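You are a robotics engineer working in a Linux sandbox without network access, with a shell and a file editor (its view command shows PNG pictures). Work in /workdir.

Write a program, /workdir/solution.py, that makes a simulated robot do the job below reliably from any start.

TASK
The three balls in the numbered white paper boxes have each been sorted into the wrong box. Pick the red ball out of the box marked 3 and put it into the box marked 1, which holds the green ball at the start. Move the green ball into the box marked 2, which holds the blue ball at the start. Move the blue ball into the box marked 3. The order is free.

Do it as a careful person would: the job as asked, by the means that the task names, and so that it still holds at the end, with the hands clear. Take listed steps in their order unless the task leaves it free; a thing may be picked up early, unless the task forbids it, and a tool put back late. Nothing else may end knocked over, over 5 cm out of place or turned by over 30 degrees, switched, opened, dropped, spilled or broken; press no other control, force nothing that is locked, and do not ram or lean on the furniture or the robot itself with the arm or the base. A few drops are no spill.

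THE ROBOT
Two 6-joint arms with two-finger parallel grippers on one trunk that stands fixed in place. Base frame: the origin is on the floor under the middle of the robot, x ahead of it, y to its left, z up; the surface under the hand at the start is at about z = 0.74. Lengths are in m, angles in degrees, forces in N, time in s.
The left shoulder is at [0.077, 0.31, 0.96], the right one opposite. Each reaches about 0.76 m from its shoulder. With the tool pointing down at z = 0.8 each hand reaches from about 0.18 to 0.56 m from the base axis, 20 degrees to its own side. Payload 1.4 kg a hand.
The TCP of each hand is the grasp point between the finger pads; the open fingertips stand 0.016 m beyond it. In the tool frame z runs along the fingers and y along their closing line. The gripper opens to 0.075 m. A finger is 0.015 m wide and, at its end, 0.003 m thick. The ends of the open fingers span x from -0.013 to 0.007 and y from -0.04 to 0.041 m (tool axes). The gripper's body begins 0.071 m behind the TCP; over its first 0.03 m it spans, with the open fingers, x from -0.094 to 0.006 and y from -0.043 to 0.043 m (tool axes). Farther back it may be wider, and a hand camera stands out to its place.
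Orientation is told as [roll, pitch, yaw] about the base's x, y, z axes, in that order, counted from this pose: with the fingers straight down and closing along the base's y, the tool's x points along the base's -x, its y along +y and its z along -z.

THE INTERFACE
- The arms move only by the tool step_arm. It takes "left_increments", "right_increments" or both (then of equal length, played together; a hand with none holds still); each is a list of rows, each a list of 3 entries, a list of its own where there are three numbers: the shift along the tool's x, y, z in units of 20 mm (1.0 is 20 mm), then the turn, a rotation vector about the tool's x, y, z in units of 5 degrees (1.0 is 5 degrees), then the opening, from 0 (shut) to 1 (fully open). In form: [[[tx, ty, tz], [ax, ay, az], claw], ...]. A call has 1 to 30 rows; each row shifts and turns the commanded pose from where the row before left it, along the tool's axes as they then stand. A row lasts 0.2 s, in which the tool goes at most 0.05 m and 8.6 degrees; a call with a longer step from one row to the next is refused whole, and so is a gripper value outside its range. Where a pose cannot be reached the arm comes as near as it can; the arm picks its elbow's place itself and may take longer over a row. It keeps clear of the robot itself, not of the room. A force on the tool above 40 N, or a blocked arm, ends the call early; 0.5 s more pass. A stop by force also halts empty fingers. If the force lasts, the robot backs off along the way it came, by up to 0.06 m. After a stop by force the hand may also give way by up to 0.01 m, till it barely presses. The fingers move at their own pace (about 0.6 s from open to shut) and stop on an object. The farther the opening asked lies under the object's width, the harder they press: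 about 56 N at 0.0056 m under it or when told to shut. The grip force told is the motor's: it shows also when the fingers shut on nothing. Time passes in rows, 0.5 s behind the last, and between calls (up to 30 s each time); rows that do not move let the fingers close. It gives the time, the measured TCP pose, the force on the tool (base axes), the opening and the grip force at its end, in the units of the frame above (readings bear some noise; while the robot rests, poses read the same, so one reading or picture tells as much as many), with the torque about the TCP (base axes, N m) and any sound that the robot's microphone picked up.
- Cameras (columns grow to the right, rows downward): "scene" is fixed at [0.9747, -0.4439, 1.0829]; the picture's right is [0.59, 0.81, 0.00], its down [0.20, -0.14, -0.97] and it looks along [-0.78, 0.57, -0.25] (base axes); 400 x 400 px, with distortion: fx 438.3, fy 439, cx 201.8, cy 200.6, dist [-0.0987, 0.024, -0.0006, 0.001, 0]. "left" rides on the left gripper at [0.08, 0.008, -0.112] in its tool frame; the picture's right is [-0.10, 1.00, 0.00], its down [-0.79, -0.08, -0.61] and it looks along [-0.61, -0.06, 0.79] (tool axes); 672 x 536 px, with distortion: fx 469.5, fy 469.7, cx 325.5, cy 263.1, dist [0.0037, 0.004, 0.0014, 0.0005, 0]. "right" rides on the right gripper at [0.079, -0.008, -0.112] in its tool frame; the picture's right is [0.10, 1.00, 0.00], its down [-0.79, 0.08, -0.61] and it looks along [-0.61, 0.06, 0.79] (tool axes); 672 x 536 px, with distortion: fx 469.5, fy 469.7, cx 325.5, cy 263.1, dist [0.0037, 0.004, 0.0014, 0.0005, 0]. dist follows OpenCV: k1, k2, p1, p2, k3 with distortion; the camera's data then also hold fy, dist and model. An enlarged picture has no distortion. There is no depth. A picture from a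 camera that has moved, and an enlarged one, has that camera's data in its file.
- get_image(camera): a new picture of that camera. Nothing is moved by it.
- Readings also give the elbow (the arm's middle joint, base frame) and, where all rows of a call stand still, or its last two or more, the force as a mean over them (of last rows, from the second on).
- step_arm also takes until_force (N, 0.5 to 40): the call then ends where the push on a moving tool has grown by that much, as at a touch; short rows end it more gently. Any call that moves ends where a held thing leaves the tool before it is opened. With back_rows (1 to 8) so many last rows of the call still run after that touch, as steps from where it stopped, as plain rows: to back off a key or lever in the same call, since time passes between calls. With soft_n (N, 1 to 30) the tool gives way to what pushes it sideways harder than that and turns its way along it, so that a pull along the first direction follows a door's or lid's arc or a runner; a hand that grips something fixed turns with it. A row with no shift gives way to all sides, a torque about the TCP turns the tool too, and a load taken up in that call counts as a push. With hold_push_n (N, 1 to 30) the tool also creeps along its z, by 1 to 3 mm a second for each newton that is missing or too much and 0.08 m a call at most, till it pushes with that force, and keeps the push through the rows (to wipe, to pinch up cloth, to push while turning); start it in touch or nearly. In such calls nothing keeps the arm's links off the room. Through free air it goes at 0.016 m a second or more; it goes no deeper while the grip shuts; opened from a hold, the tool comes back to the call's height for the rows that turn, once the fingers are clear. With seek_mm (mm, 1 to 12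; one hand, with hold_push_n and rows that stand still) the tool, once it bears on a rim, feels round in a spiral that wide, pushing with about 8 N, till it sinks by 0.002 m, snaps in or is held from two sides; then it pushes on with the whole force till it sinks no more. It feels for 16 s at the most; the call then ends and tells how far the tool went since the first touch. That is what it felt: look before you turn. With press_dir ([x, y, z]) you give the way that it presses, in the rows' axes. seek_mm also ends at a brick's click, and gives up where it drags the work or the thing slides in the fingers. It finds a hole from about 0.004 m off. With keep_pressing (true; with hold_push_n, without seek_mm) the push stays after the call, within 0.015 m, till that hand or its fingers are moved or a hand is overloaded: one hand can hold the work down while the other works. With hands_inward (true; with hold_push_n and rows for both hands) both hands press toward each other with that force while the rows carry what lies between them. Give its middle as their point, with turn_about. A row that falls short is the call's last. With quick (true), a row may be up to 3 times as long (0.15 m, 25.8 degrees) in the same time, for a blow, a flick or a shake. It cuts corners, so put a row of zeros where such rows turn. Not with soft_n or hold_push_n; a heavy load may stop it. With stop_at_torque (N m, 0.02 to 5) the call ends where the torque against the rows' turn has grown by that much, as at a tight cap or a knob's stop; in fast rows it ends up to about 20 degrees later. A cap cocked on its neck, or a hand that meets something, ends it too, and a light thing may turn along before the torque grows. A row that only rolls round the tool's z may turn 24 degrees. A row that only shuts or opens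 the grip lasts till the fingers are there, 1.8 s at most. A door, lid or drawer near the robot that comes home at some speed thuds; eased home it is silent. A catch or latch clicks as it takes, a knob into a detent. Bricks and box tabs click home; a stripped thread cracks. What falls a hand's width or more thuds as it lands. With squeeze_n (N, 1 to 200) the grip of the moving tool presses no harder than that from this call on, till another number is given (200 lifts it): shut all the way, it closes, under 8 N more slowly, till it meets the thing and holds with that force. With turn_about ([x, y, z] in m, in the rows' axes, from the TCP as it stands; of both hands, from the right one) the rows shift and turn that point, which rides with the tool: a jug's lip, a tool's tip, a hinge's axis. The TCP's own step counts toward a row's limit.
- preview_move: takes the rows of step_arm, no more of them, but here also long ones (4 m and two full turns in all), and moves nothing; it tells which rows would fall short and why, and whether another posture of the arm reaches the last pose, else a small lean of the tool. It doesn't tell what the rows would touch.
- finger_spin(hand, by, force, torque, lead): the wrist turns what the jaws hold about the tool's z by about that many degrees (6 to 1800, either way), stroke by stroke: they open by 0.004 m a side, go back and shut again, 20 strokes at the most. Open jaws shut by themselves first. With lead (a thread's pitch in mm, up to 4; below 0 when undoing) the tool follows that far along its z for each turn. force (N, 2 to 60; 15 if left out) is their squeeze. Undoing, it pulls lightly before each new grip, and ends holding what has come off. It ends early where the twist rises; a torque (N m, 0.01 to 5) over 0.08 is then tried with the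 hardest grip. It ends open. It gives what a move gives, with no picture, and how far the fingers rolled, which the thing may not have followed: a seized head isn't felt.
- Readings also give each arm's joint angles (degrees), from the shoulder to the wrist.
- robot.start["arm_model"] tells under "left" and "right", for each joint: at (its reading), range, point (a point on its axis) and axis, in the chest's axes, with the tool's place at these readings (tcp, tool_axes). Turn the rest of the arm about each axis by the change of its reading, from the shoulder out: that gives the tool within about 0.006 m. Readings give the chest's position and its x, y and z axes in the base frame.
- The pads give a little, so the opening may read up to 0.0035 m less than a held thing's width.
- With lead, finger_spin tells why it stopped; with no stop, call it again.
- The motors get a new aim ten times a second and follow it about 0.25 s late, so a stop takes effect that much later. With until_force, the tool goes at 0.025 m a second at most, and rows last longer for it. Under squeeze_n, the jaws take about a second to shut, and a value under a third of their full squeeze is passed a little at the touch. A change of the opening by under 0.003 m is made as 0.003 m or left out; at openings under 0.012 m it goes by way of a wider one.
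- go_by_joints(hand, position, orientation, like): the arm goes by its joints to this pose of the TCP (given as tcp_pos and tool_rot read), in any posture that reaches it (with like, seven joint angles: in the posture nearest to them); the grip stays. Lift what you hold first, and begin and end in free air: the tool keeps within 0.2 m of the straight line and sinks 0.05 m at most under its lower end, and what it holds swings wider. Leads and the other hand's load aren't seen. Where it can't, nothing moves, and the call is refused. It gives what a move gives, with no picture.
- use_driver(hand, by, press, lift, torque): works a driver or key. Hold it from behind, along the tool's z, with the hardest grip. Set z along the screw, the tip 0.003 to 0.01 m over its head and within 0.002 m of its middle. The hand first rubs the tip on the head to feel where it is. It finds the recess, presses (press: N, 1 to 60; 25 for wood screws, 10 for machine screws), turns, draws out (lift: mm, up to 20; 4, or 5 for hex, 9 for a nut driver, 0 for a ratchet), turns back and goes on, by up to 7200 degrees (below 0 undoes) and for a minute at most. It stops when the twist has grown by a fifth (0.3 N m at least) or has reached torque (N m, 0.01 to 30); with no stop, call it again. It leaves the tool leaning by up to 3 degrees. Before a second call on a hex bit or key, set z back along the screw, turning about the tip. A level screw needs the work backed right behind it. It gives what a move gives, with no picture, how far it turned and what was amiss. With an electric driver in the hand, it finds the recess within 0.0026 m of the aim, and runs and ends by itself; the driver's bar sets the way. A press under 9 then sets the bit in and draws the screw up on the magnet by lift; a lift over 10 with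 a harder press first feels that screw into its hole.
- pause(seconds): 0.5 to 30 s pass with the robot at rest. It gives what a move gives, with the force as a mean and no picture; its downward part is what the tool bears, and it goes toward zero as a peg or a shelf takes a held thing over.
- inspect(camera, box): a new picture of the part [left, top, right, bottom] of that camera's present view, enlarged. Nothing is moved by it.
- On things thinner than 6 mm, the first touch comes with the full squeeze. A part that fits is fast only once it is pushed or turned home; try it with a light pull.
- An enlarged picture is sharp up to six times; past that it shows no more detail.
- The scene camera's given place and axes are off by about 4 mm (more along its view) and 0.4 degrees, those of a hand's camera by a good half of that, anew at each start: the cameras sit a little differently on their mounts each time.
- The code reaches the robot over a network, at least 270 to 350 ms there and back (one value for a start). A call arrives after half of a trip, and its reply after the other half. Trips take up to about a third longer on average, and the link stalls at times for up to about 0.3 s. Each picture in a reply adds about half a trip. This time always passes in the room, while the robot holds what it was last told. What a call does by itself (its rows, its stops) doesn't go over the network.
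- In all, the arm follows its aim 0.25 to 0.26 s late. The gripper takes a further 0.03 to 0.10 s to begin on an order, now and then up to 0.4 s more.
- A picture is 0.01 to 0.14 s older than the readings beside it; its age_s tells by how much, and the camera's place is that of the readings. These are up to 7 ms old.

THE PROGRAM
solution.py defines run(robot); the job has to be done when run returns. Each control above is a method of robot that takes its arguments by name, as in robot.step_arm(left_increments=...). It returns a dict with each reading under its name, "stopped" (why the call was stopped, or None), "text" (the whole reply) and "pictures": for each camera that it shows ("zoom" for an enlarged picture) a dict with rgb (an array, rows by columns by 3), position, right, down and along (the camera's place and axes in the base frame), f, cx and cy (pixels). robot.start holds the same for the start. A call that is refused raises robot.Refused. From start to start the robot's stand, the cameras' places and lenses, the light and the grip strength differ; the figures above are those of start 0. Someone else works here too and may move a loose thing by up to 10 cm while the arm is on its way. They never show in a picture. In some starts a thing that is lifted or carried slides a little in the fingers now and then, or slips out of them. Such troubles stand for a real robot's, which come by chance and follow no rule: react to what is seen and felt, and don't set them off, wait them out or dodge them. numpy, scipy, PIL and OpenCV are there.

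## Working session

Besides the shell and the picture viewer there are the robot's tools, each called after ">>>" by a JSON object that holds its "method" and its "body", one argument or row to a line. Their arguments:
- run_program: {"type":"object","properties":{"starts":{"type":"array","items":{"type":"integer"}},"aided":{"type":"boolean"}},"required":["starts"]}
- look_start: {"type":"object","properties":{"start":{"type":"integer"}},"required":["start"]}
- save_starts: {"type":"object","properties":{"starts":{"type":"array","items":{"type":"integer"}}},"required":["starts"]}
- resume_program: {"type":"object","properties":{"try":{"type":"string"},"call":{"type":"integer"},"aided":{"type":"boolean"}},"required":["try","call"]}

Start 0 reads:
time: 0.0
left_tcp_pos: [0.272, 0.4485, 0.9998]
left_tool_rot: [0.6, 0.0, 0.2]
left_force: [-0.1, -0.4, 0.7]
left_wrist_torque: [0.01, -0.02, 0.01]
left_gripper_width: 0.0749
left_finger_force: 0.0
left_joint angles: [-29.8, 4.9, 0.0, 94.9, 79.8, 90.5, -29.6]
left_elbow: [0.097, 0.3211, 1.2231]
right_tcp_pos: [0.3343, -0.2078, 0.9792]
right_tool_rot: [0.3, 0.2, 0.0]
right_force: [-0.7, -0.7, 0.1]
right_wrist_torque: [-0.03, 0.05, -0.01]
right_gripper_width: 0.0749
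right_finger_force: 0.0
right_joint angles: [15.9, 13.1, 0.0, 90.2, 76.9, 89.6, 15.9]
right_elbow: [0.137, -0.278, 1.217]
chest position: [0.0001, 0.0, 0.9599]
chest axes: [[1.0, -0.0002, 0.0], [0.0002, 1.0, 0.0], [0.0, 0.0, 1.0]]
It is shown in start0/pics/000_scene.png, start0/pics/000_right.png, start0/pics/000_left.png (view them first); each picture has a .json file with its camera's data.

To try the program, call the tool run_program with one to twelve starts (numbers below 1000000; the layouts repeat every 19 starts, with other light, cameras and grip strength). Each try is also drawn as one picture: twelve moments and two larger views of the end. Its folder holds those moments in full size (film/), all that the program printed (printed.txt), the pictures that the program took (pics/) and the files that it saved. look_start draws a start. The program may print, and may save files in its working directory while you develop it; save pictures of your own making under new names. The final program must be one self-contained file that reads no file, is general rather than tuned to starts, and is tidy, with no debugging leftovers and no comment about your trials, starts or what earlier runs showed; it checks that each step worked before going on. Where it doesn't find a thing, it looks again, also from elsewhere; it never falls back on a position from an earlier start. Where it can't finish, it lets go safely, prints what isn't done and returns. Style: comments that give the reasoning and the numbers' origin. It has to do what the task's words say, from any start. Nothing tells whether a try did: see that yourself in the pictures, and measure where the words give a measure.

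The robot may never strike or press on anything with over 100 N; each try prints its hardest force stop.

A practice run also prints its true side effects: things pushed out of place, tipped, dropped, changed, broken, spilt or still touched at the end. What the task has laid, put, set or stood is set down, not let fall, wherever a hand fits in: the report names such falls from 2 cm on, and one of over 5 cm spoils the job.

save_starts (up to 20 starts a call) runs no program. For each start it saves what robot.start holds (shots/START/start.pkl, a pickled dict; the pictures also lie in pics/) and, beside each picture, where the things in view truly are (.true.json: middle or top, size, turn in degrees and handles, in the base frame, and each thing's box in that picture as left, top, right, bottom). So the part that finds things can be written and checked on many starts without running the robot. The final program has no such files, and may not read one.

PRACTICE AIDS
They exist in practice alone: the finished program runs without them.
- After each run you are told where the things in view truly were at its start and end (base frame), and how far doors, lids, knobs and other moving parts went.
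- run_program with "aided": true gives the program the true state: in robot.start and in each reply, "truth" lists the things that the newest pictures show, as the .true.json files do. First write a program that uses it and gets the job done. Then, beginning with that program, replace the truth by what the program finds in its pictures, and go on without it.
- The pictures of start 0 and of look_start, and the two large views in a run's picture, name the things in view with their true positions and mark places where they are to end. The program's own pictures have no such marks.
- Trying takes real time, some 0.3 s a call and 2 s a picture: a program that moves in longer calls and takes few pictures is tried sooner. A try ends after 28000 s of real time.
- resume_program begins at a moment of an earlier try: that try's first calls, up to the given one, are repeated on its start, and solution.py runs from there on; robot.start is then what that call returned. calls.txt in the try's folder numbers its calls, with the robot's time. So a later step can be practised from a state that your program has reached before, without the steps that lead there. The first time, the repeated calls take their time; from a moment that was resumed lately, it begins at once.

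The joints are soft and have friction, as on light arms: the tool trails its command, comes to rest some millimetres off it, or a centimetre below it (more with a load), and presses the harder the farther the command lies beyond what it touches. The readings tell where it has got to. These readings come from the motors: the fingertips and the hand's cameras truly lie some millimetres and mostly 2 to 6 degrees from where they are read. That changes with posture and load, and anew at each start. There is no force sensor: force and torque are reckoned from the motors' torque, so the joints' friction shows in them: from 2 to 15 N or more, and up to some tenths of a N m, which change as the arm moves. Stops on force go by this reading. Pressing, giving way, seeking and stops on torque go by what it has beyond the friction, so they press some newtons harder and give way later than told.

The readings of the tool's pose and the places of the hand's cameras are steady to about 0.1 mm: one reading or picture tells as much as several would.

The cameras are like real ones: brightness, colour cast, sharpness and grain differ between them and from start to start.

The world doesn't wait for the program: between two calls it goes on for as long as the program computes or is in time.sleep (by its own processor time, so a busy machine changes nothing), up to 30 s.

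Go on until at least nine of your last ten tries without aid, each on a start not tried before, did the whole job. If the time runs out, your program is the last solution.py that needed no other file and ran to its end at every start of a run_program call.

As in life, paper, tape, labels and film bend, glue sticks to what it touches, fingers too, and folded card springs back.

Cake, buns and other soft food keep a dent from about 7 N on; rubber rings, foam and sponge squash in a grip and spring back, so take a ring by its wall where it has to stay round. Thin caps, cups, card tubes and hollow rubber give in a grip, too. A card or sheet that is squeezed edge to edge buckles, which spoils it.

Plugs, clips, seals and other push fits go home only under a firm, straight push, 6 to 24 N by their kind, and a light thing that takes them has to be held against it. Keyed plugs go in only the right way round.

```bash
cd /workdir; ls -laR . | head -50; cat start0/pics/*.json; nproc; free -g; python3 -V
```

```text
.:
total 16
drwxr-xr-x  4 agent agent 4096 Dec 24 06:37 .
drwxr-xr-x 22 root  root  4096 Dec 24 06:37 ..
drwxr-xr-x  2 agent agent 4096 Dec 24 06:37 pics
drwxr-xr-x  3 agent agent 4096 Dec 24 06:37 start0

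./pics:
total 8
drwxr-xr-x 2 agent agent 4096 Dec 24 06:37 .
drwxr-xr-x 4 agent agent 4096 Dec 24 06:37 ..

./start0:
total 12
drwxr-xr-x 3 agent agent 4096 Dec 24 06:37 .
drwxr-xr-x 4 agent agent 4096 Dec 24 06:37 ..
drwxr-xr-x 2 agent agent 4096 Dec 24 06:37 pics

./start0/pics:
total 1068
drwxr-xr-x 2 agent agent   4096 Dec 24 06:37 .
drwxr-xr-x 3 agent agent   4096 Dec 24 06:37 ..
-rw-r--r-- 1 agent agent    274 Jan  1  1970 000_left.json
-rw-r--r-- 1 agent agent 418766 Jan  1  1970 000_left.png
-rw-r--r-- 1 agent agent    275 Jan  1  1970 000_right.json
-rw-r--r-- 1 agent agent 390869 Jan  1  1970 000_right.png
-rw-r--r-- 1 agent agent    274 Jan  1  1970 000_scene.json
-rw-r--r-- 1 agent agent 255891 Jan  1  1970 000_scene.png
{"position": [0.1933, 0.4543, 1.1112], "right": [0.0946, 0.9954, 0.0099], "down": [0.7877, -0.0809, 0.6107], "along": [0.6088, -0.0499, -0.7918], "f": 469.5, "cx": 325.5, "cy": 263.1, "fy": 469.7, "dist": [0.0037, 0.004, 0.0014, 0.0005, 0], "model": "radial", "age_s": 0.02}{"position": [0.2559, -0.2164, 1.0916], "right": [-0.0975, 0.9952, 0.0053], "down": [0.7902, 0.0742, 0.6083], "along": [0.6051, 0.0635, -0.7936], "f": 469.5, "cx": 325.5, "cy": 263.1, "fy": 469.7, "dist": [0.0037, 0.004, 0.0014, 0.0005, 0], "model": "radial", "age_s": 0.033}{"position": [0.9747, -0.4439, 1.0829], "right": [0.5915, 0.8063, 0.0], "down": [0.1977, -0.145, -0.9695], "along": [-0.7817, 0.5734, -0.2452], "f": 438.3, "cx": 201.8, "cy": 200.6, "fy": 439.0, "dist": [-0.0987, 0.024, -0.0006, 0.001, 0], "model": "radial", "age_s": 0.085}2
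               total        used        free      shared  buff/cache   available
Mem:               3           0           3           0           0           3
Swap:              0           0           0
Python 3.13.15
```

View /workdir/start0/pics/000_scene.png

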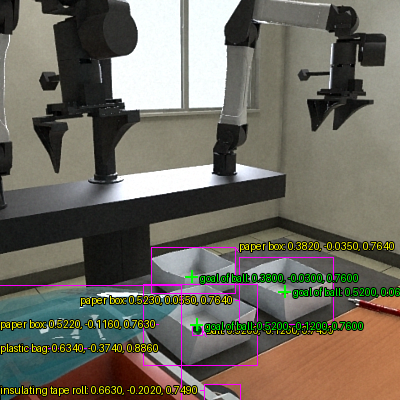

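View /workdir/start0/pics/000_right.png

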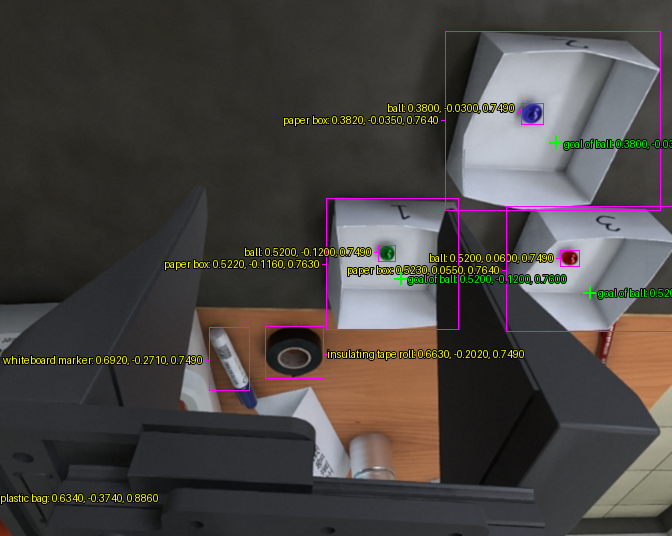

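View /workdir/start0/pics/000_left.png

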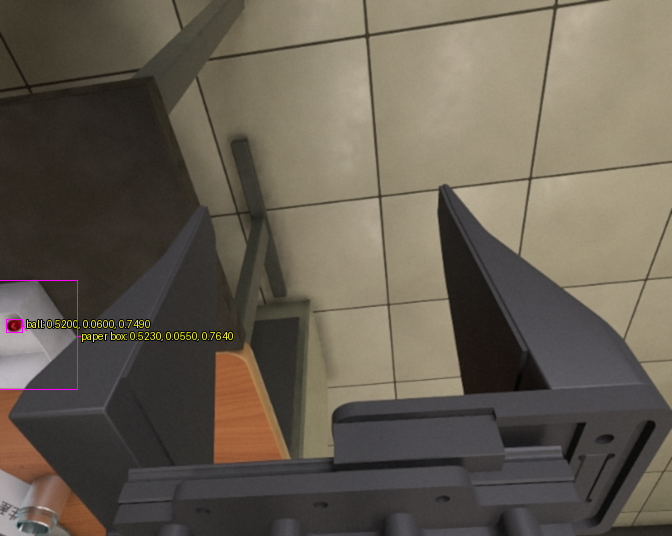

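>>> {"method": "save_starts", "body": {
  "starts": [0,1,2,3,4,5,6,7,8,9,10,11,12,13,14,15,16,17,18]
}}

```text
shots/0: start.pkl, pics/000_scene.true.json, pics/000_right.true.json, pics/000_left.true.json
shots/1: start.pkl, pics/000_scene.true.json, pics/000_right.true.json, pics/000_left.true.json
shots/2: start.pkl, pics/000_scene.true.json, pics/000_right.true.json, pics/000_left.true.json
shots/3: start.pkl, pics/000_scene.true.json, pics/000_right.true.json, pics/000_left.true.json
shots/4: start.pkl, pics/000_scene.true.json, pics/000_right.true.json, pics/000_left.true.json
shots/5: start.pkl, pics/000_scene.true.json, pics/000_right.true.json, pics/000_left.true.json
shots/6: start.pkl, pics/000_scene.true.json, pics/000_right.true.json, pics/000_left.true.json
shots/7: start.pkl, pics/000_scene.true.json, pics/000_right.true.json, pics/000_left.true.json
shots/8: start.pkl, pics/000_scene.true.json, pics/000_right.true.json, pics/000_left.true.json
shots/9: start.pkl, pics/000_scene.true.json, pics/000_right.true.json, pics/000_left.true.json
shots/10: start.pkl, pics/000_scene.true.json, pics/000_right.true.json, pics/000_left.true.json
shots/11: start.pkl, pics/000_scene.true.json, pics/000_right.true.json, pics/000_left.true.json
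shots/12: start.pkl, pics/000_scene.true.json, pics/000_right.true.json, pics/000_left.true.json
shots/13: start.pkl, pics/000_scene.true.json, pics/000_right.true.json, pics/000_left.true.json
shots/14: start.pkl, pics/000_scene.true.json, pics/000_right.true.json, pics/000_left.true.json
shots/15: start.pkl, pics/000_scene.true.json, pics/000_right.true.json, pics/000_left.true.json
shots/16: start.pkl, pics/000_scene.true.json, pics/000_right.true.json, pics/000_left.true.json
shots/17: start.pkl, pics/000_scene.true.json, pics/000_right.true.json, pics/000_left.true.json
shots/18: start.pkl, pics/000_scene.true.json, pics/000_right.true.json, pics/000_left.true.json
```

```bash
cd /workdir; ls -R shots/0; cat shots/0/pics/000_right.true.json; echo; python3 -c "
import pickle
s=pickle.load(open('shots/0/start.pkl','rb'))
for k,v in s.items():
    if k=='pictures':
        for c,p in v.items(): print(c,{a:(b if a!='rgb' else b.shape) for a,b in p.items()})
    else: print(k,':',v)
"; pip list 2>/dev/null
```

```text
shots/0:
pics
start.pkl

shots/0/pics:
000_left.json
000_left.png
000_left.true.json
000_right.json
000_right.png
000_right.true.json
000_scene.json
000_scene.png
000_scene.true.json
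{"time_s": 0.0, "things": [{"name": "ball", "centre": [0.52, 0.06, 0.749], "size": [0.015, 0.015, 0.015], "yaw": -90.0, "tilt": 0, "foot_top_z": [0.742, 0.757], "box": [560, 250, 579, 266]}, {"name": "paper box", "centre": [0.522, -0.116, 0.763], "size": [0.119, 0.123, 0.047], "yaw": -90.0, "tilt": 0, "foot_top_z": [0.74, 0.787], "box": [326, 198, 458, 329]}, {"name": "ball", "centre": [0.52, -0.12, 0.749], "size": [0.015, 0.015, 0.015], "yaw": -90.0, "tilt": 0, "foot_top_z": [0.742, 0.757], "box": [378, 245, 395, 261]}, {"name": "paper box", "centre": [0.382, -0.035, 0.764], "size": [0.117, 0.118, 0.048], "yaw": -90.0, "tilt": 0, "foot_top_z": [0.74, 0.788], "box": [445, 31, 660, 210]}, {"name": "ball", "centre": [0.38, -0.03, 0.749], "size": [0.015, 0.015, 0.015], "yaw": -90.0, "tilt": 0, "foot_top_z": [0.742, 0.757], "box": [521, 103, 543, 124]}, {"name": "paper box", "centre": [0.523, 0.055, 0.764], "size": [0.121, 0.116, 0.048], "yaw": -90.0, "tilt": 0, "foot_top_z": [0.74, 0.788], "box": [506, 206, 674, 331]}, {"name": "plastic bag", "centre": [0.634, -0.374, 0.886], "corners": [[0.714, -0.475, 0.89], [0.657, -0.231, 0.888], [0.611, -0.269, 0.886], [0.582, -0.489, 0.883]], "top_z": 0.913, "box": [-23, 485, -6, 510]}, {"name": "insulating tape roll", "centre": [0.663, -0.202, 0.749], "size": [0.063, 0.063, 0.019], "yaw": -90.0, "tilt": 0, "foot_top_z": [0.74, 0.759], "box": [265, 326, 323, 378]}, {"name": "whiteboard marker", "centre": [0.692, -0.271, 0.749], "size": [0.018, 0.018, 0.121], "yaw": -76.0, "tilt": 90, "foot_top_z": [0.737, 0.76], "box": [209, 327, 249, 390]}]}
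stopped : None
text : time: 0.0
left_tcp_pos: [0.272, 0.4485, 0.9998]
left_tool_rot: [0.6, 0.0, 0.2]
left_force: [-0.1, -0.4, 0.7]
left_wrist_torque: [0.01, -0.02, 0.01]
left_gripper_width: 0.0749
left_finger_force: 0.0
left_joint angles: [-29.8, 4.9, 0.0, 94.9, 79.8, 90.5, -29.6]
left_elbow: [0.097, 0.3211, 1.2231]
right_tcp_pos: [0.3343, -0.2078, 0.9792]
right_tool_rot: [0.3, 0.2, 0.0]
right_force: [-0.7, -0.7, 0.1]
right_wrist_torque: [-0.03, 0.05, -0.01]
right_gripper_width: 0.0749
right_finger_force: 0.0
right_joint angles: [15.9, 13.1, 0.0, 90.2, 76.9, 89.6, 15.9]
right_elbow: [0.137, -0.278, 1.217]
chest position: [0.0001, 0.0, 0.9599]
chest axes: [[1.0, -0.0002, 0.0], [0.0002, 1.0, 0.0], [0.0, 0.0, 1.0]]
time : 0.0
left_tcp_pos : [0.272, 0.4485, 0.9998]
left_tool_rot : [0.6, 0.0, 0.2]
left_force : [-0.1, -0.4, 0.7]
left_wrist_torque : [0.01, -0.02, 0.01]
left_gripper_width : 0.0749
left_finger_force : 0.0
left_joint angles : [-29.8, 4.9, 0.0, 94.9, 79.8, 90.5, -29.6]
left_elbow : [0.097, 0.3211, 1.2231]
right_tcp_pos : [0.3343, -0.2078, 0.9792]
right_tool_rot : [0.3, 0.2, 0.0]
right_force : [-0.7, -0.7, 0.1]
right_wrist_torque : [-0.03, 0.05, -0.01]
right_gripper_width : 0.0749
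right_finger_force : 0.0
right_joint angles : [15.9, 13.1, 0.0, 90.2, 76.9, 89.6, 15.9]
right_elbow : [0.137, -0.278, 1.217]
chest position : [0.0001, 0.0, 0.9599]
chest axes : [[1.0, -0.0002, 0.0], [0.0002, 1.0, 0.0], [0.0, 0.0, 1.0]]
scene {'position': array([ 0.9747, -0.4439,  1.0829]), 'right': array([0.5915, 0.8063, 0.    ]), 'down': array([ 0.1977, -0.145 , -0.9695]), 'along': array([-0.7817,  0.5734, -0.2452]), 'f': 438.3, 'cx': 201.8, 'cy': 200.6, 'fy': 439.0, 'dist': array([-0.0987,  0.024 , -0.0006,  0.001 ,  0.    ]), 'model': 'radial', 'age_s': 0.085, 'rgb': (400, 400, 3)}
right {'position': array([ 0.2559, -0.2164,  1.0916]), 'right': array([-0.0975,  0.9952,  0.0053]), 'down': array([0.7902, 0.0742, 0.6083]), 'along': array([ 0.6051,  0.0635, -0.7936]), 'f': 469.5, 'cx': 325.5, 'cy': 263.1, 'fy': 469.7, 'dist': array([0.0037, 0.004 , 0.0014, 0.0005, 0.    ]), 'model': 'radial', 'age_s': 0.033, 'rgb': (536, 672, 3)}
left {'position': array([0.1933, 0.4543, 1.1112]), 'right': array([0.0946, 0.9954, 0.0099]), 'down': array([ 0.7877, -0.0809,  0.6107]), 'along': array([ 0.6088, -0.0499, -0.7918]), 'f': 469.5, 'cx': 325.5, 'cy': 263.1, 'fy': 469.7, 'dist': array([0.0037, 0.004 , 0.0014, 0.0005, 0.    ]), 'model': 'radial', 'age_s': 0.02, 'rgb': (536, 672, 3)}
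arm_model : {'left': {'at': [-29.81, 4.95, 0.0, 94.93, 79.76, 90.54, -29.64], 'range': [[-148.0, 173.0], [-88.0, 118.0], [0.0, 0.0], [2.0, 175.0], [-88.0, 88.0], [2.0, 178.0], [-118.0, 118.0]], 'point': [[0.06, 0.3, -0.0409], [0.0774, 0.3099, 0.0], [0.0774, 0.3099, 0.0], [0.0971, 0.3212, 0.263], [0.3155, 0.4464, 0.2801], [0.3501, 0.4663, 0.2064], [0.3159, 0.447, 0.1708]], 'axis': [[0.0, 0.0, -1.0], [-0.4972, 0.8676, 0.0], [0.0, 0.0, 0.0], [-0.4972, 0.8676, 0.0], [-0.4972, 0.8676, 0.0], [0.8676, 0.4972, 0.0063], [-0.0008, -0.0113, 0.9999]], 'slides': [False, False, False, False, False, False, False], 'tcp': [0.272, 0.4484, 0.0398], 'tool_axes': [[-1.0, -0.003, -0.0008], [-0.003, 0.9999, 0.0113], [0.0008, 0.0113, -0.9999]]}, 'right': {'at': [15.93, 13.07, 0.0, 90.2, 76.85, 89.62, 15.94], 'range': [[-148.0, 173.0], [-88.0, 118.0], [0.0, 0.0], [2.0, 175.0], [-88.0, 88.0], [2.0, 178.0], [-118.0, 118.0]], 'point': [[0.06, -0.3, -0.0409], [0.0792, -0.2945, 0.0], [0.0792, -0.2945, 0.0], [0.1366, -0.2781, 0.2572], [0.3792, -0.2089, 0.2593], [0.417, -0.1981, 0.1853], [0.3789, -0.2087, 0.15]], 'axis': [[0.0, 0.0, 1.0], [-0.2745, 0.9616, 0.0], [0.0, 0.0, 0.0], [-0.2745, 0.9616, 0.0], [-0.2745, 0.9616, 0.0], [-0.9616, -0.2745, 0.0021], [-0.0038, 0.0058, -1.0]], 'slides': [False, False, False, False, False, False, False], 'tcp': [0.3344, -0.2079, 0.0192], 'tool_axes': [[-1.0, 0.0001, 0.0038], [0.0001, 1.0, 0.0058], [-0.0038, 0.0058, -1.0]]}}
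```

```bash
cd /workdir; cat > mont.py <<'E'
import sys,cv2,numpy as np
def mont(ims,cols,out,scale=1.0):
    ims=[cv2.resize(i,None,fx=scale,fy=scale,interpolation=cv2.INTER_AREA if scale<1 else cv2.INTER_CUBIC) for i in ims]
    h=max(i.shape[0] for i in ims);w=max(i.shape[1] for i in ims)
    rows=(len(ims)+cols-1)//cols
    M=np.zeros((rows*h,cols*w,3),np.uint8)
    for k,i in enumerate(ims):
        M[k//cols*h:k//cols*h+i.shape[0],k%cols*w:k%cols*w+i.shape[1]]=i
    cv2.imwrite(out,M)
E
python3 -c "
from mont import *
for cam,sc,cols in (('scene',1,5),('right',0.6,5),('left',0.6,5)):
    ims=[]
    for s in range(19):
        i=cv2.imread(f'shots/{s}/pics/000_{cam}.png'); cv2.putText(i,str(s),(5,30),0,1,(0,255,255),2); ims.append(i)
    mont(ims,cols,f'/tmp/m_{cam}.png',sc)
"
```

```text
(no output)
```

View /tmp/m_right.png

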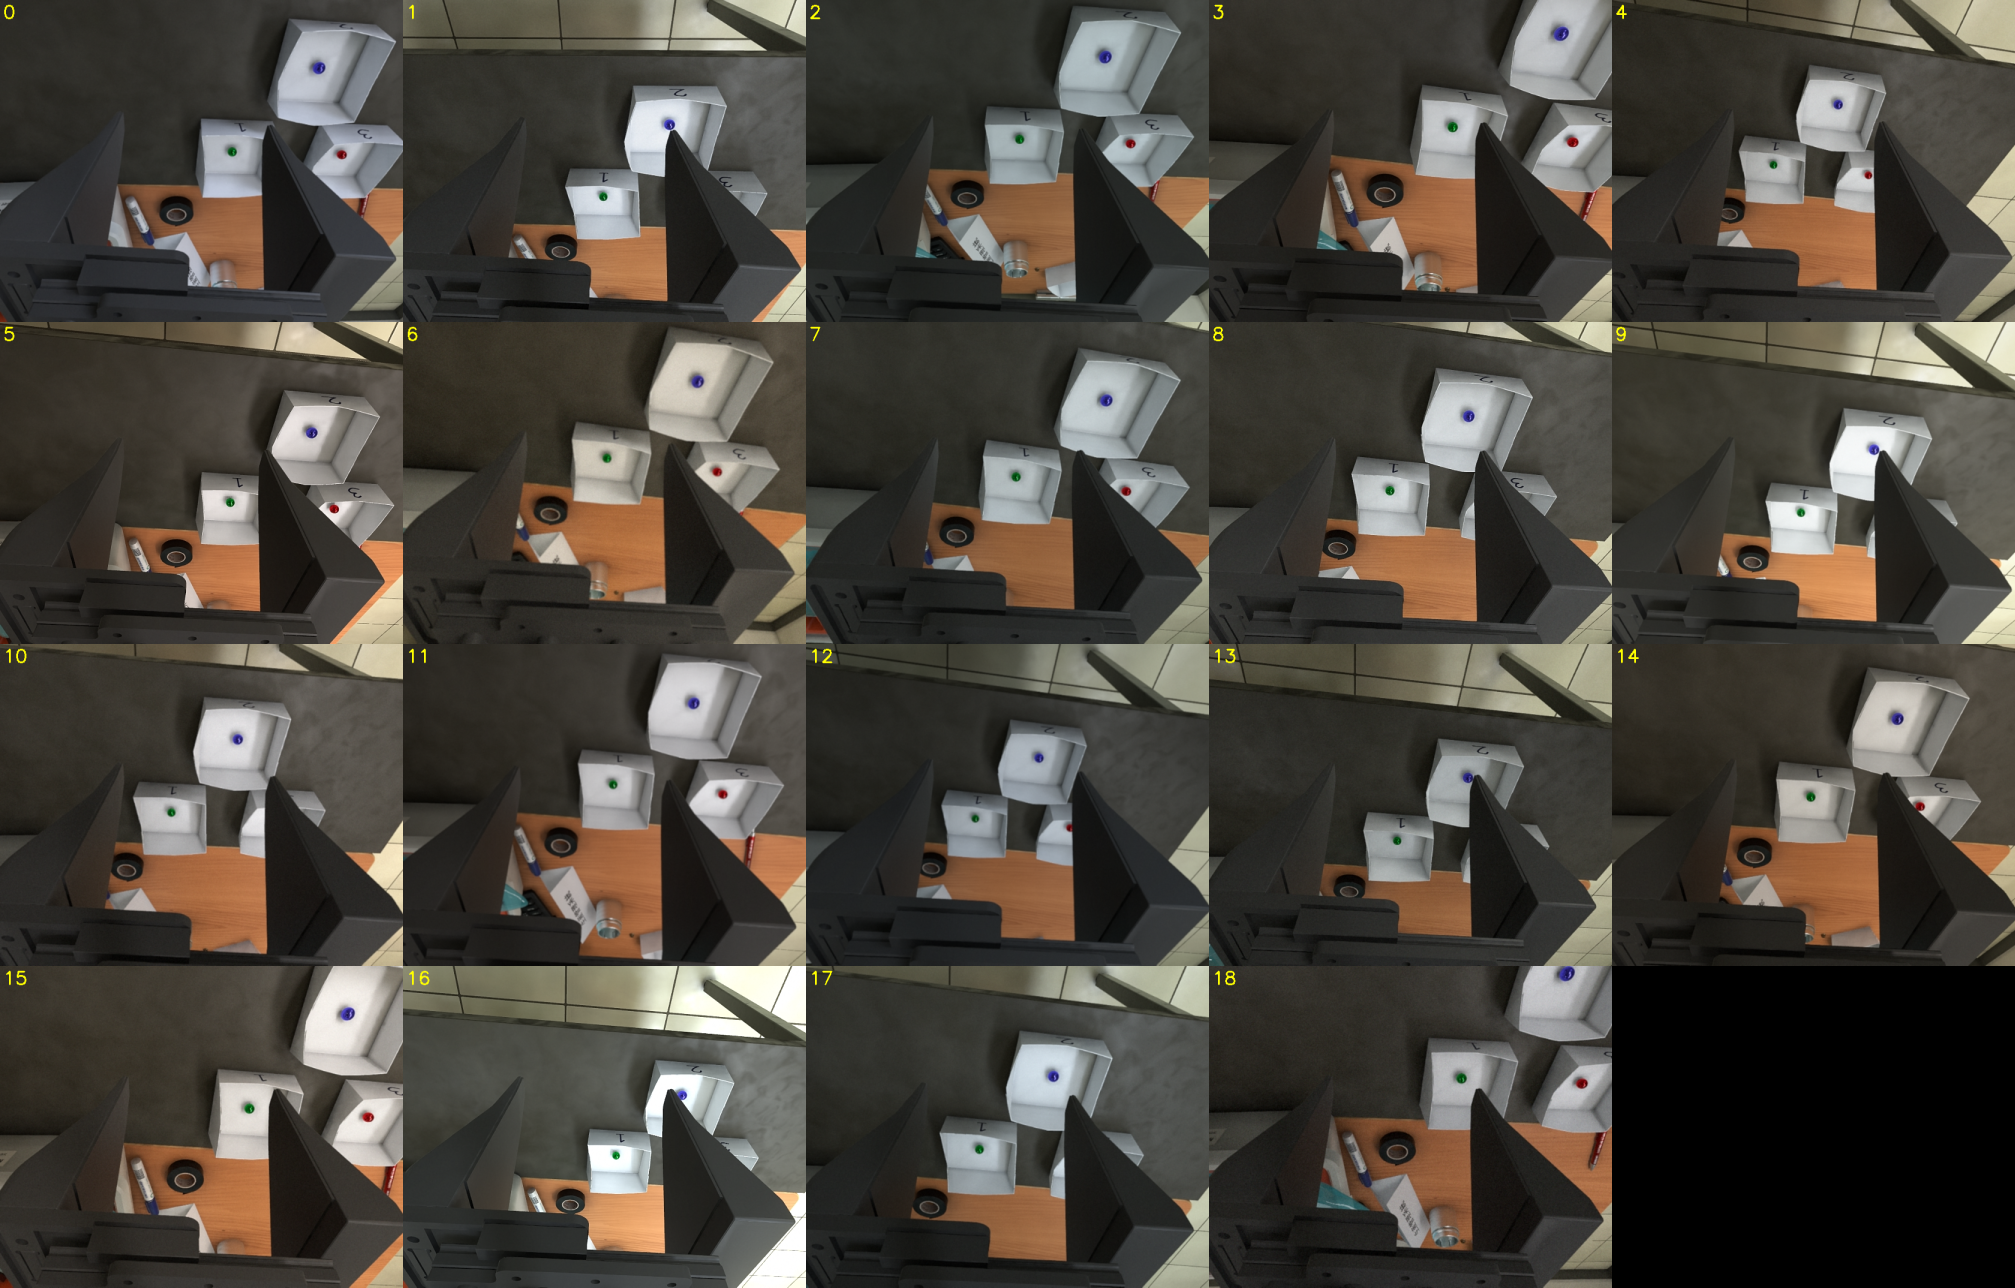

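View /tmp/m_scene.png

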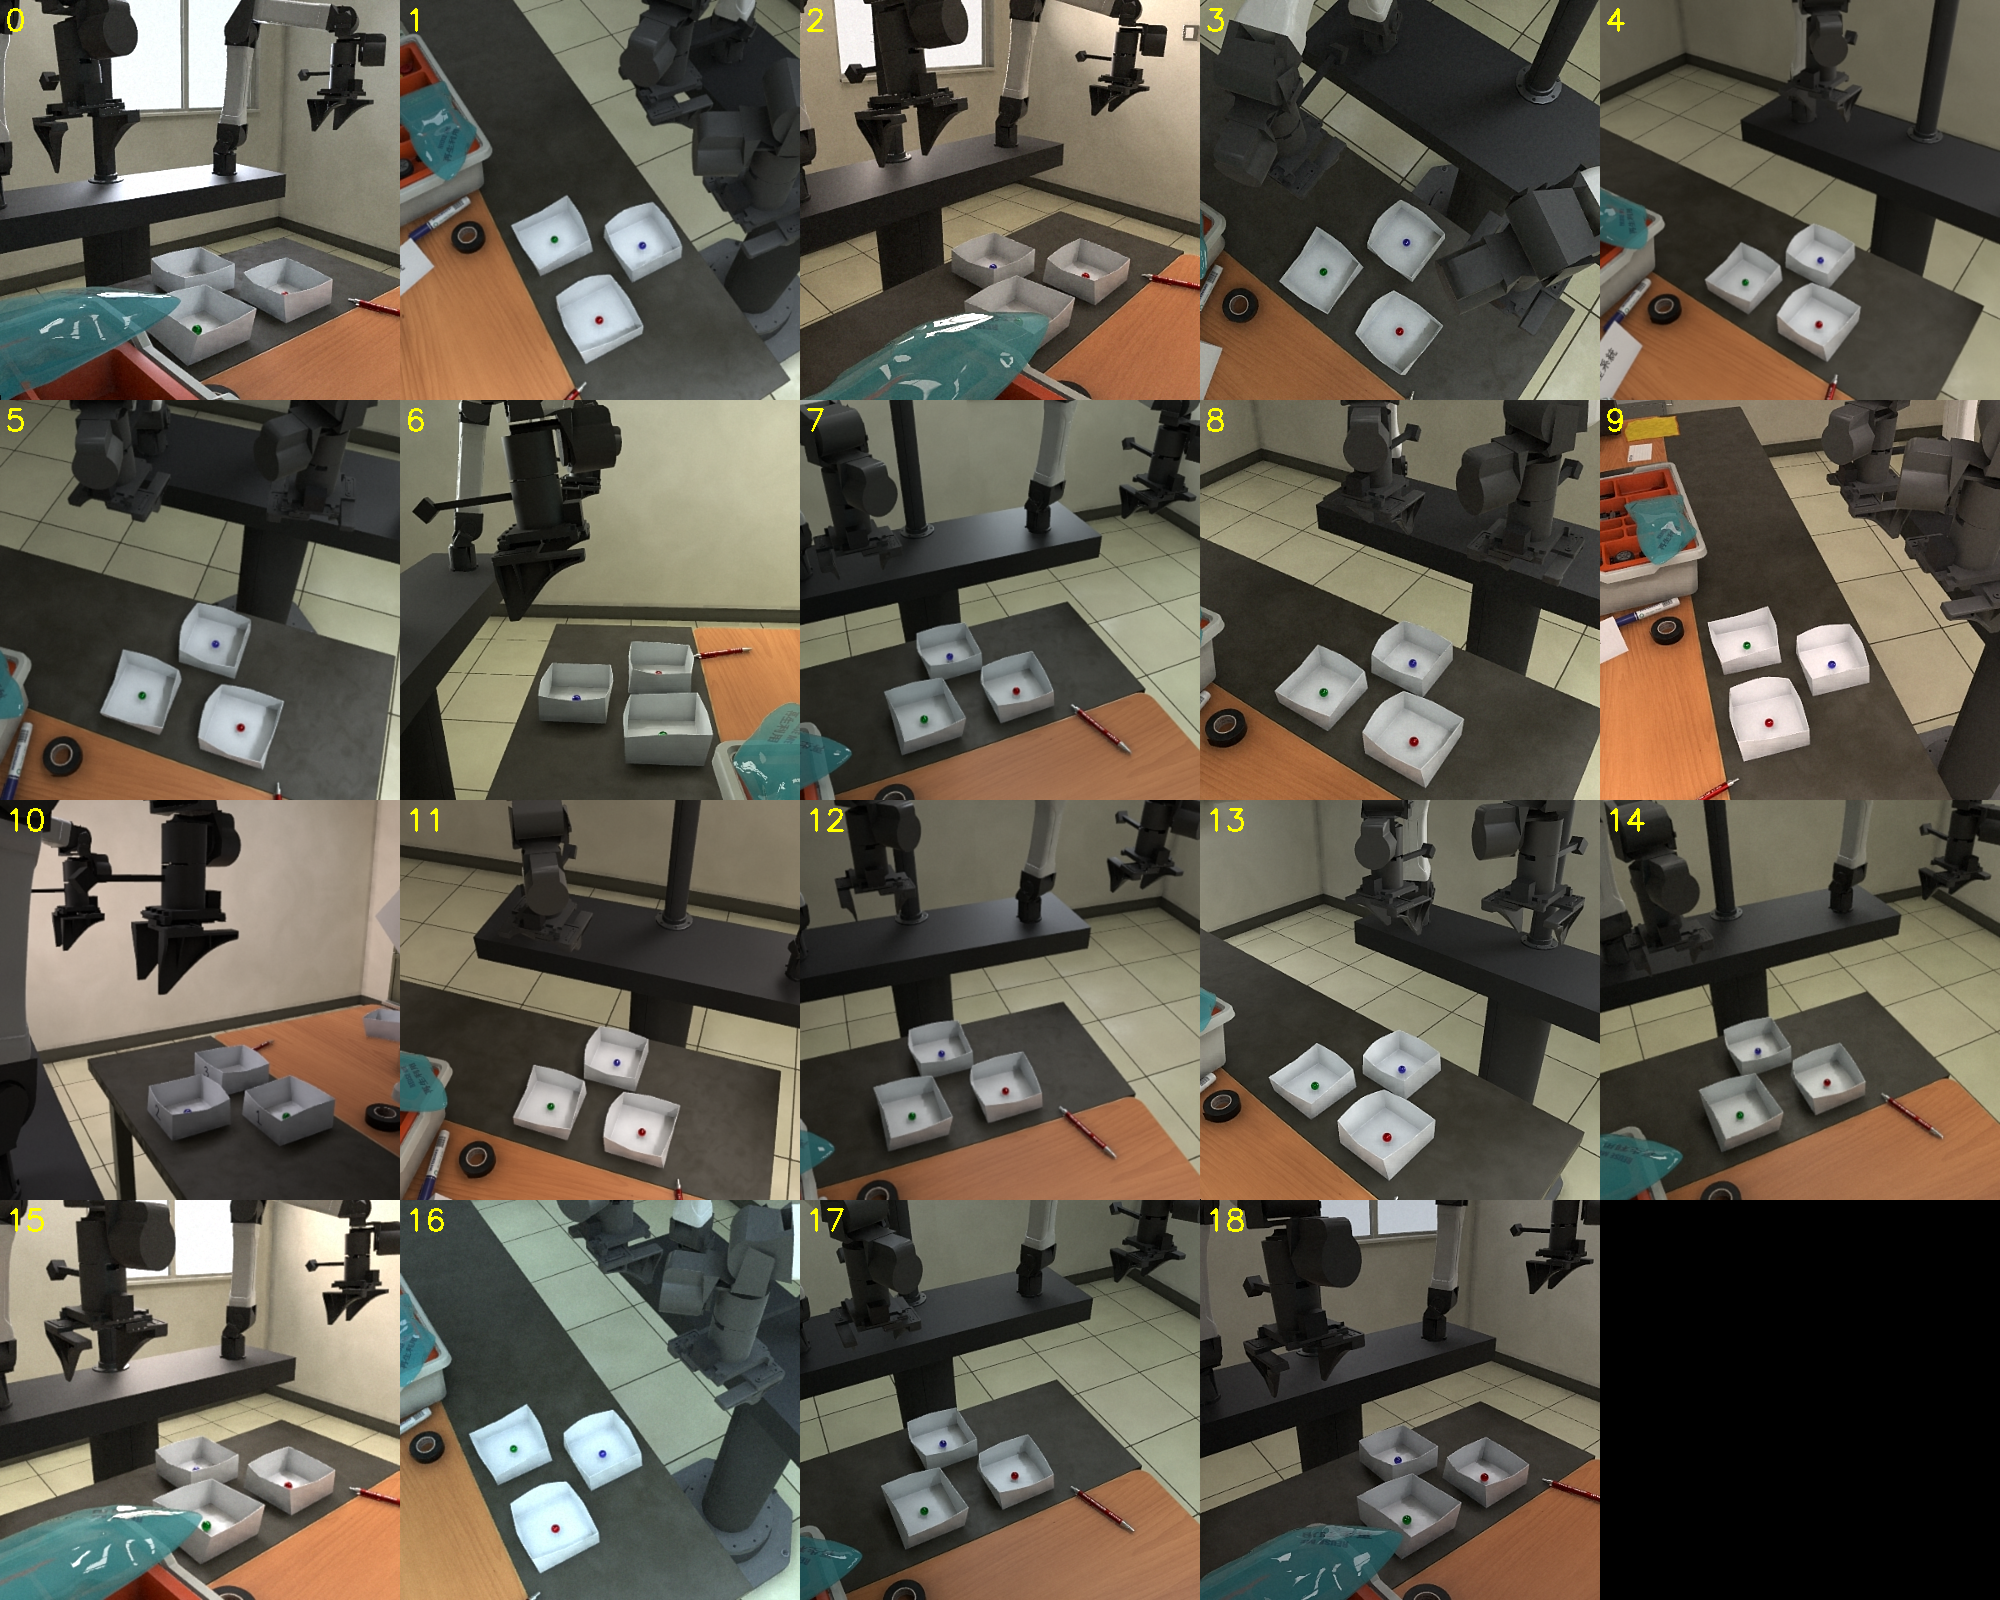

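```bash
cd /workdir; python3 -c "
import pickle,json
for s in range(19):
    st=pickle.load(open(f'shots/{s}/start.pkl','rb'))
    th={}
    for c in ('scene','right','left'):
        for t in json.load(open(f'shots/{s}/pics/000_{c}.true.json'))['things']:
            th[(t['name'],tuple(t['centre']))]=t
    print(s,'R',st['right_tcp_pos'],st['right_tool_rot'],'L',st['left_tcp_pos'],'scene',st['pictures']['scene']['position'], st['chest position'])
    for k in sorted(th):
        t=th[k]
        if k[0] in('ball','paper box'): print('   ',k[0],t['centre'],t['size'],t['yaw'])
    print('   ',[(k[0],k[1]) for k in sorted(th) if k[0] not in('ball','paper box')])
"
```

```text
0 R [0.3343, -0.2078, 0.9792] [0.3, 0.2, 0.0] L [0.272, 0.4485, 0.9998] scene [ 0.9747 -0.4439  1.0829] [0.0001, 0.0, 0.9599]
    ball [0.38, -0.03, 0.749] [0.015, 0.015, 0.015] -90.0
    ball [0.52, -0.12, 0.749] [0.015, 0.015, 0.015] -90.0
    ball [0.52, 0.06, 0.749] [0.015, 0.015, 0.015] -90.0
    paper box [0.382, -0.035, 0.764] [0.117, 0.118, 0.048] -90.0
    paper box [0.522, -0.116, 0.763] [0.119, 0.123, 0.047] -90.0
    paper box [0.523, 0.055, 0.764] [0.121, 0.116, 0.048] -90.0
    [('insulating tape roll', (0.663, -0.202, 0.749)), ('plastic bag', (0.634, -0.374, 0.886)), ('whiteboard marker', (0.692, -0.271, 0.749))]
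1 R [0.311, -0.1181, 0.9794] [0.5, 0.1, 0.4] L [0.3171, 0.1094, 0.9804] scene [0.7014 0.3153 1.5418] [-0.0, -0.0, 0.9599]
    ball [0.43, -0.03, 0.749] [0.015, 0.015, 0.015] -90.0
    ball [0.57, -0.12, 0.749] [0.015, 0.015, 0.015] -90.0
    ball [0.57, 0.06, 0.749] [0.015, 0.015, 0.015] -90.0
    paper box [0.432, -0.035, 0.764] [0.117, 0.118, 0.048] -90.0
    paper box [0.572, -0.116, 0.763] [0.119, 0.123, 0.047] -90.0
    paper box [0.573, 0.055, 0.764] [0.121, 0.116, 0.048] -90.0
    [('large gear wheel', (0.672, -0.335, 0.825)), ('pen button', (0.654, 0.147, 0.745))]
2 R [0.3244, -0.2235, 0.9831] [0.5, -0.2, 0.1] L [0.2853, 0.4263, 0.975] scene [ 0.8653 -0.5766  1.145 ] [-0.0, -0.0001, 0.9598]
    ball [0.38, -0.08, 0.749] [0.015, 0.015, 0.015] -90.0
    ball [0.52, -0.17, 0.749] [0.015, 0.015, 0.015] -90.0
    ball [0.52, 0.01, 0.749] [0.015, 0.015, 0.015] -90.0
    paper box [0.382, -0.085, 0.764] [0.117, 0.118, 0.048] -90.0
    paper box [0.522, -0.166, 0.763] [0.119, 0.123, 0.047] -90.0
    paper box [0.523, 0.005, 0.764] [0.121, 0.116, 0.048] -90.0
    [('insulating tape roll', (0.663, -0.252, 0.749)), ('large gear wheel', (0.622, -0.385, 0.825)), ('plastic bag', (0.634, -0.424, 0.886)), ('whiteboard marker', (0.692, -0.321, 0.749))]
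3 R [0.3383, -0.2029, 0.9793] [0.3, 0.0, 0.0] L [0.3043, 0.1352, 1.0159] scene [0.5125 0.0926 1.6489] [0.0001, -0.0, 0.96]
    ball [0.33, -0.03, 0.749] [0.015, 0.015, 0.015] -90.0
    ball [0.47, -0.12, 0.749] [0.015, 0.015, 0.015] -90.0
    ball [0.47, 0.06, 0.749] [0.015, 0.015, 0.015] -90.0
    paper box [0.332, -0.035, 0.764] [0.117, 0.118, 0.048] -90.0
    paper box [0.472, -0.116, 0.763] [0.119, 0.123, 0.047] -90.0
    paper box [0.473, 0.055, 0.764] [0.121, 0.116, 0.048] -90.0
    [('ballpoint pen', (0.609, 0.163, 0.745)), ('insulating tape roll', (0.613, -0.202, 0.749)), ('marker cap', (0.696, -0.259, 0.748)), ('pen button', (0.554, 0.147, 0.745)), ('plastic bag', (0.584, -0.374, 0.886)), ('whiteboard marker', (0.642, -0.271, 0.749))]
4 R [0.2517, -0.1035, 1.028] [0.2, 0.2, 0.1] L [0.2714, 0.4481, 0.9756] scene [0.9845 0.3524 1.4818] [-0.0001, -0.0, 0.96]
    ball [0.38, -0.03, 0.749] [0.015, 0.015, 0.015] -90.0
    ball [0.52, -0.12, 0.749] [0.015, 0.015, 0.015] -90.0
    ball [0.52, 0.06, 0.749] [0.015, 0.015, 0.015] -90.0
    paper box [0.382, -0.035, 0.764] [0.117, 0.118, 0.048] -90.0
    paper box [0.522, -0.116, 0.763] [0.119, 0.123, 0.047] -90.0
    paper box [0.523, 0.055, 0.764] [0.121, 0.116, 0.048] -90.0
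    []
5 R [0.3371, -0.2042, 0.9795] [0.5, 0.0, 0.1] L [0.2642, 0.0661, 0.9798] scene [0.8511 0.089  1.5229] [-0.0, -0.0, 0.96]
    ball [0.43, -0.03, 0.749] [0.015, 0.015, 0.015] -90.0
    ball [0.57, -0.12, 0.749] [0.015, 0.015, 0.015] -90.0
    ball [0.57, 0.06, 0.749] [0.015, 0.015, 0.015] -90.0
    paper box [0.432, -0.035, 0.764] [0.117, 0.118, 0.048] -90.0
    paper box [0.572, -0.116, 0.763] [0.119, 0.123, 0.047] -90.0
    paper box [0.573, 0.055, 0.764] [0.121, 0.116, 0.048] -90.0
    [('insulating tape roll', (0.713, -0.203, 0.749)), ('plastic bag', (0.684, -0.374, 0.886))]
6 R [0.331, -0.214, 0.9808] [0.0, 0.2, -0.1] L [0.2851, 0.4254, 0.9764] scene [ 0.4755 -0.7297  1.175 ] [-0.0001, -0.0001, 0.9599]
    ball [0.38, -0.08, 0.749] [0.015, 0.015, 0.015] -90.0
    ball [0.52, -0.17, 0.749] [0.015, 0.015, 0.015] -90.0
    ball [0.52, 0.01, 0.749] [0.015, 0.015, 0.015] -90.0
    paper box [0.382, -0.085, 0.764] [0.117, 0.118, 0.048] -90.0
    paper box [0.522, -0.166, 0.763] [0.119, 0.123, 0.047] -90.0
    paper box [0.523, 0.005, 0.764] [0.121, 0.116, 0.048] -90.0
    [('insulating tape roll', (0.663, -0.252, 0.749)), ('large gear wheel', (0.622, -0.385, 0.825)), ('plastic bag', (0.634, -0.424, 0.886)), ('whiteboard marker', (0.692, -0.321, 0.749))]
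7 R [0.29, -0.1654, 0.9793] [0.4, -0.1, -0.1] L [0.2724, 0.4465, 0.9761] scene [ 0.9815 -0.1766  1.3663] [-0.0, 0.0001, 0.96]
    ball [0.33, -0.03, 0.749] [0.015, 0.015, 0.015] -90.0
    ball [0.47, -0.12, 0.749] [0.015, 0.015, 0.015] -90.0
    ball [0.47, 0.06, 0.749] [0.015, 0.015, 0.015] -90.0
    paper box [0.332, -0.035, 0.764] [0.117, 0.118, 0.048] -90.0
    paper box [0.472, -0.116, 0.763] [0.119, 0.123, 0.047] -90.0
    paper box [0.473, 0.055, 0.764] [0.121, 0.116, 0.048] -90.0
    [('insulating tape roll', (0.613, -0.202, 0.749)), ('plastic bag', (0.584, -0.374, 0.886)), ('whiteboard marker', (0.642, -0.271, 0.749))]
8 R [0.3088, -0.1239, 0.9795] [0.4, 0.0, 0.1] L [0.3102, 0.1229, 0.9801] scene [0.8966 0.2851 1.3724] [0.0, -0.0001, 0.9601]
    ball [0.38, -0.03, 0.749] [0.015, 0.015, 0.015] -90.0
    ball [0.52, -0.12, 0.749] [0.015, 0.015, 0.015] -90.0
    ball [0.52, 0.06, 0.749] [0.015, 0.015, 0.015] -90.0
    paper box [0.382, -0.035, 0.764] [0.117, 0.118, 0.048] -90.0
    paper box [0.522, -0.116, 0.763] [0.119, 0.123, 0.047] -90.0
    paper box [0.523, 0.055, 0.764] [0.121, 0.116, 0.048] -90.0
    [('ballpoint pen', (0.659, 0.163, 0.745)), ('insulating tape roll', (0.663, -0.202, 0.749)), ('pen button', (0.604, 0.147, 0.745)), ('plastic bag', (0.634, -0.374, 0.886))]
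9 R [0.3047, -0.1335, 0.9795] [0.4, 0.1, 0.1] L [0.2995, 0.1435, 1.0169] scene [0.6466 0.5095 1.4282] [0.0, -0.0, 0.9601]
    ball [0.43, -0.03, 0.749] [0.015, 0.015, 0.015] -90.0
    ball [0.57, -0.12, 0.749] [0.015, 0.015, 0.015] -90.0
    ball [0.57, 0.06, 0.749] [0.015, 0.015, 0.015] -90.0
    paper box [0.432, -0.035, 0.764] [0.117, 0.118, 0.048] -90.0
    paper box [0.572, -0.116, 0.763] [0.119, 0.123, 0.047] -90.0
    paper box [0.573, 0.055, 0.764] [0.121, 0.116, 0.048] -90.0
    [('pen button', (0.654, 0.147, 0.745))]
10 R [0.2963, -0.1521, 1.014] [0.4, 0.0, 0.0] L [0.2868, 0.4264, 0.9782] scene [ 0.082  -0.6976  1.1496] [0.0, -0.0, 0.9599]
    ball [0.38, -0.08, 0.749] [0.015, 0.015, 0.015] -90.0
    ball [0.52, -0.17, 0.749] [0.015, 0.015, 0.015] -90.0
    paper box [0.382, -0.085, 0.764] [0.117, 0.118, 0.048] -90.0
    paper box [0.522, -0.166, 0.763] [0.119, 0.123, 0.047] -90.0
    paper box [0.523, 0.005, 0.764] [0.121, 0.116, 0.048] -90.0
    []
11 R [0.2962, -0.1517, 1.0188] [0.5, 0.0, 0.1] L [0.2731, 0.4475, 1.0113] scene [0.9277 0.1338 1.5351] [0.0, 0.0002, 0.9602]
    ball [0.33, -0.03, 0.749] [0.015, 0.015, 0.015] -90.0
    ball [0.47, -0.12, 0.749] [0.015, 0.015, 0.015] -90.0
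    ball [0.47, 0.06, 0.749] [0.015, 0.015, 0.015] -90.0
    paper box [0.332, -0.035, 0.764] [0.117, 0.118, 0.048] -90.0
    paper box [0.472, -0.116, 0.763] [0.119, 0.123, 0.047] -90.0
    paper box [0.473, 0.055, 0.764] [0.121, 0.116, 0.048] -90.0
    [('insulating tape roll', (0.613, -0.202, 0.749)), ('large gear wheel', (0.572, -0.335, 0.825)), ('plastic bag', (0.584, -0.374, 0.886)), ('whiteboard marker', (0.642, -0.271, 0.749))]
12 R [0.2505, -0.1053, 1.0314] [0.5, 0.2, 0.1] L [0.2719, 0.4489, 1.0185] scene [ 1.0361 -0.1447  1.3815] [-0.0, 0.0001, 0.9601]
    ball [0.38, -0.03, 0.749] [0.015, 0.015, 0.015] -90.0
    ball [0.52, -0.12, 0.749] [0.015, 0.015, 0.015] -90.0
    ball [0.52, 0.06, 0.749] [0.015, 0.015, 0.015] -90.0
    paper box [0.382, -0.035, 0.764] [0.117, 0.118, 0.048] -90.0
    paper box [0.522, -0.116, 0.763] [0.119, 0.123, 0.047] -90.0
    paper box [0.523, 0.055, 0.764] [0.121, 0.116, 0.048] -90.0
    []
13 R [0.301, -0.1412, 0.9795] [0.4, 0.1, 0.2] L [0.248, 0.111, 1.0237] scene [0.9112 0.3905 1.3128] [-0.0001, -0.0001, 0.96]
    ball [0.43, -0.03, 0.749] [0.015, 0.015, 0.015] -90.0
    ball [0.57, -0.12, 0.749] [0.015, 0.015, 0.015] -90.0
    ball [0.57, 0.06, 0.749] [0.015, 0.015, 0.015] -90.0
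    paper box [0.432, -0.035, 0.764] [0.117, 0.118, 0.048] -90.0
    paper box [0.572, -0.116, 0.763] [0.119, 0.123, 0.047] -90.0
    paper box [0.573, 0.055, 0.764] [0.121, 0.116, 0.048] -90.0
    []
14 R [0.3289, -0.2143, 0.9795] [0.2, 0.6, 0.0] L [0.2875, 0.4271, 0.9767] scene [ 1.0042 -0.2754  1.3839] [-0.0002, 0.0, 0.9599]
    ball [0.38, -0.08, 0.749] [0.015, 0.015, 0.015] -90.0
    ball [0.52, -0.17, 0.749] [0.015, 0.015, 0.015] -90.0
    ball [0.52, 0.01, 0.749] [0.015, 0.015, 0.015] -90.0
    paper box [0.382, -0.085, 0.764] [0.117, 0.118, 0.048] -90.0
    paper box [0.522, -0.166, 0.763] [0.119, 0.123, 0.047] -90.0
    paper box [0.523, 0.005, 0.764] [0.121, 0.116, 0.048] -90.0
    [('insulating tape roll', (0.663, -0.252, 0.749)), ('large gear wheel', (0.622, -0.385, 0.825)), ('plastic bag', (0.634, -0.424, 0.886)), ('whiteboard marker', (0.692, -0.321, 0.749))]
15 R [0.3351, -0.2091, 0.9799] [0.6, -0.4, -0.1] L [0.272, 0.4466, 0.9779] scene [ 0.8906 -0.4625  1.1383] [0.0001, 0.0, 0.9599]
    ball [0.33, -0.03, 0.749] [0.015, 0.015, 0.015] -90.0
    ball [0.47, -0.12, 0.749] [0.015, 0.015, 0.015] -90.0
    ball [0.47, 0.06, 0.749] [0.015, 0.015, 0.015] -90.0
    paper box [0.332, -0.035, 0.764] [0.117, 0.118, 0.048] -90.0
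    paper box [0.472, -0.116, 0.763] [0.119, 0.123, 0.047] -90.0
    paper box [0.473, 0.055, 0.764] [0.121, 0.116, 0.048] -90.0
    [('insulating tape roll', (0.613, -0.202, 0.749)), ('large gear wheel', (0.572, -0.335, 0.825)), ('marker cap', (0.696, -0.259, 0.748)), ('plastic bag', (0.584, -0.374, 0.886)), ('sorting tray', (0.677, -0.478, 0.84)), ('whiteboard marker', (0.642, -0.271, 0.749))]
16 R [0.2828, -0.1752, 1.0238] [0.5, 0.0, 0.1] L [0.2626, 0.0792, 0.9794] scene [0.6604 0.3859 1.5107] [-0.0002, 0.0001, 0.96]
    ball [0.43, -0.03, 0.749] [0.015, 0.015, 0.015] -90.0
    ball [0.57, -0.12, 0.749] [0.015, 0.015, 0.015] -90.0
    ball [0.57, 0.06, 0.749] [0.015, 0.015, 0.015] -90.0
    paper box [0.432, -0.035, 0.764] [0.117, 0.118, 0.048] -90.0
    paper box [0.572, -0.116, 0.763] [0.119, 0.123, 0.047] -90.0
    paper box [0.573, 0.055, 0.764] [0.121, 0.116, 0.048] -90.0
    []
17 R [0.2965, -0.1535, 0.9797] [0.6, -0.1, -0.1] L [0.2871, 0.4266, 0.9786] scene [ 1.0039 -0.2625  1.3947] [-0.0, 0.0, 0.9599]
    ball [0.38, -0.08, 0.749] [0.015, 0.015, 0.015] -90.0
    ball [0.52, -0.17, 0.749] [0.015, 0.015, 0.015] -90.0
    ball [0.52, 0.01, 0.749] [0.015, 0.015, 0.015] -90.0
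    paper box [0.382, -0.085, 0.764] [0.117, 0.118, 0.048] -90.0
    paper box [0.522, -0.166, 0.763] [0.119, 0.123, 0.047] -90.0
    paper box [0.523, 0.005, 0.764] [0.121, 0.116, 0.048] -90.0
    [('insulating tape roll', (0.663, -0.252, 0.749)), ('large gear wheel', (0.622, -0.385, 0.825)), ('plastic bag', (0.634, -0.424, 0.886))]
18 R [0.3497, -0.2252, 0.9791] [0.3, 0.7, 0.0] L [0.273, 0.4471, 1.0155] scene [ 0.8736 -0.4466  1.2147] [-0.0, -0.0001, 0.9601]
    ball [0.33, -0.03, 0.749] [0.015, 0.015, 0.015] -90.0
    ball [0.47, -0.12, 0.749] [0.015, 0.015, 0.015] -90.0
    ball [0.47, 0.06, 0.749] [0.015, 0.015, 0.015] -90.0
    paper box [0.332, -0.035, 0.764] [0.117, 0.118, 0.048] -90.0
    paper box [0.472, -0.116, 0.763] [0.119, 0.123, 0.047] -90.0
    paper box [0.473, 0.055, 0.764] [0.121, 0.116, 0.048] -90.0
    [('insulating tape roll', (0.613, -0.202, 0.749)), ('joining pin', (0.675, -0.322, 0.824)), ('large gear wheel', (0.572, -0.335, 0.825)), ('marker cap', (0.696, -0.259, 0.748)), ('plastic bag', (0.584, -0.374, 0.886)), ('sorting tray', (0.677, -0.478, 0.84)), ('whiteboard marker', (0.642, -0.271, 0.749))]
```

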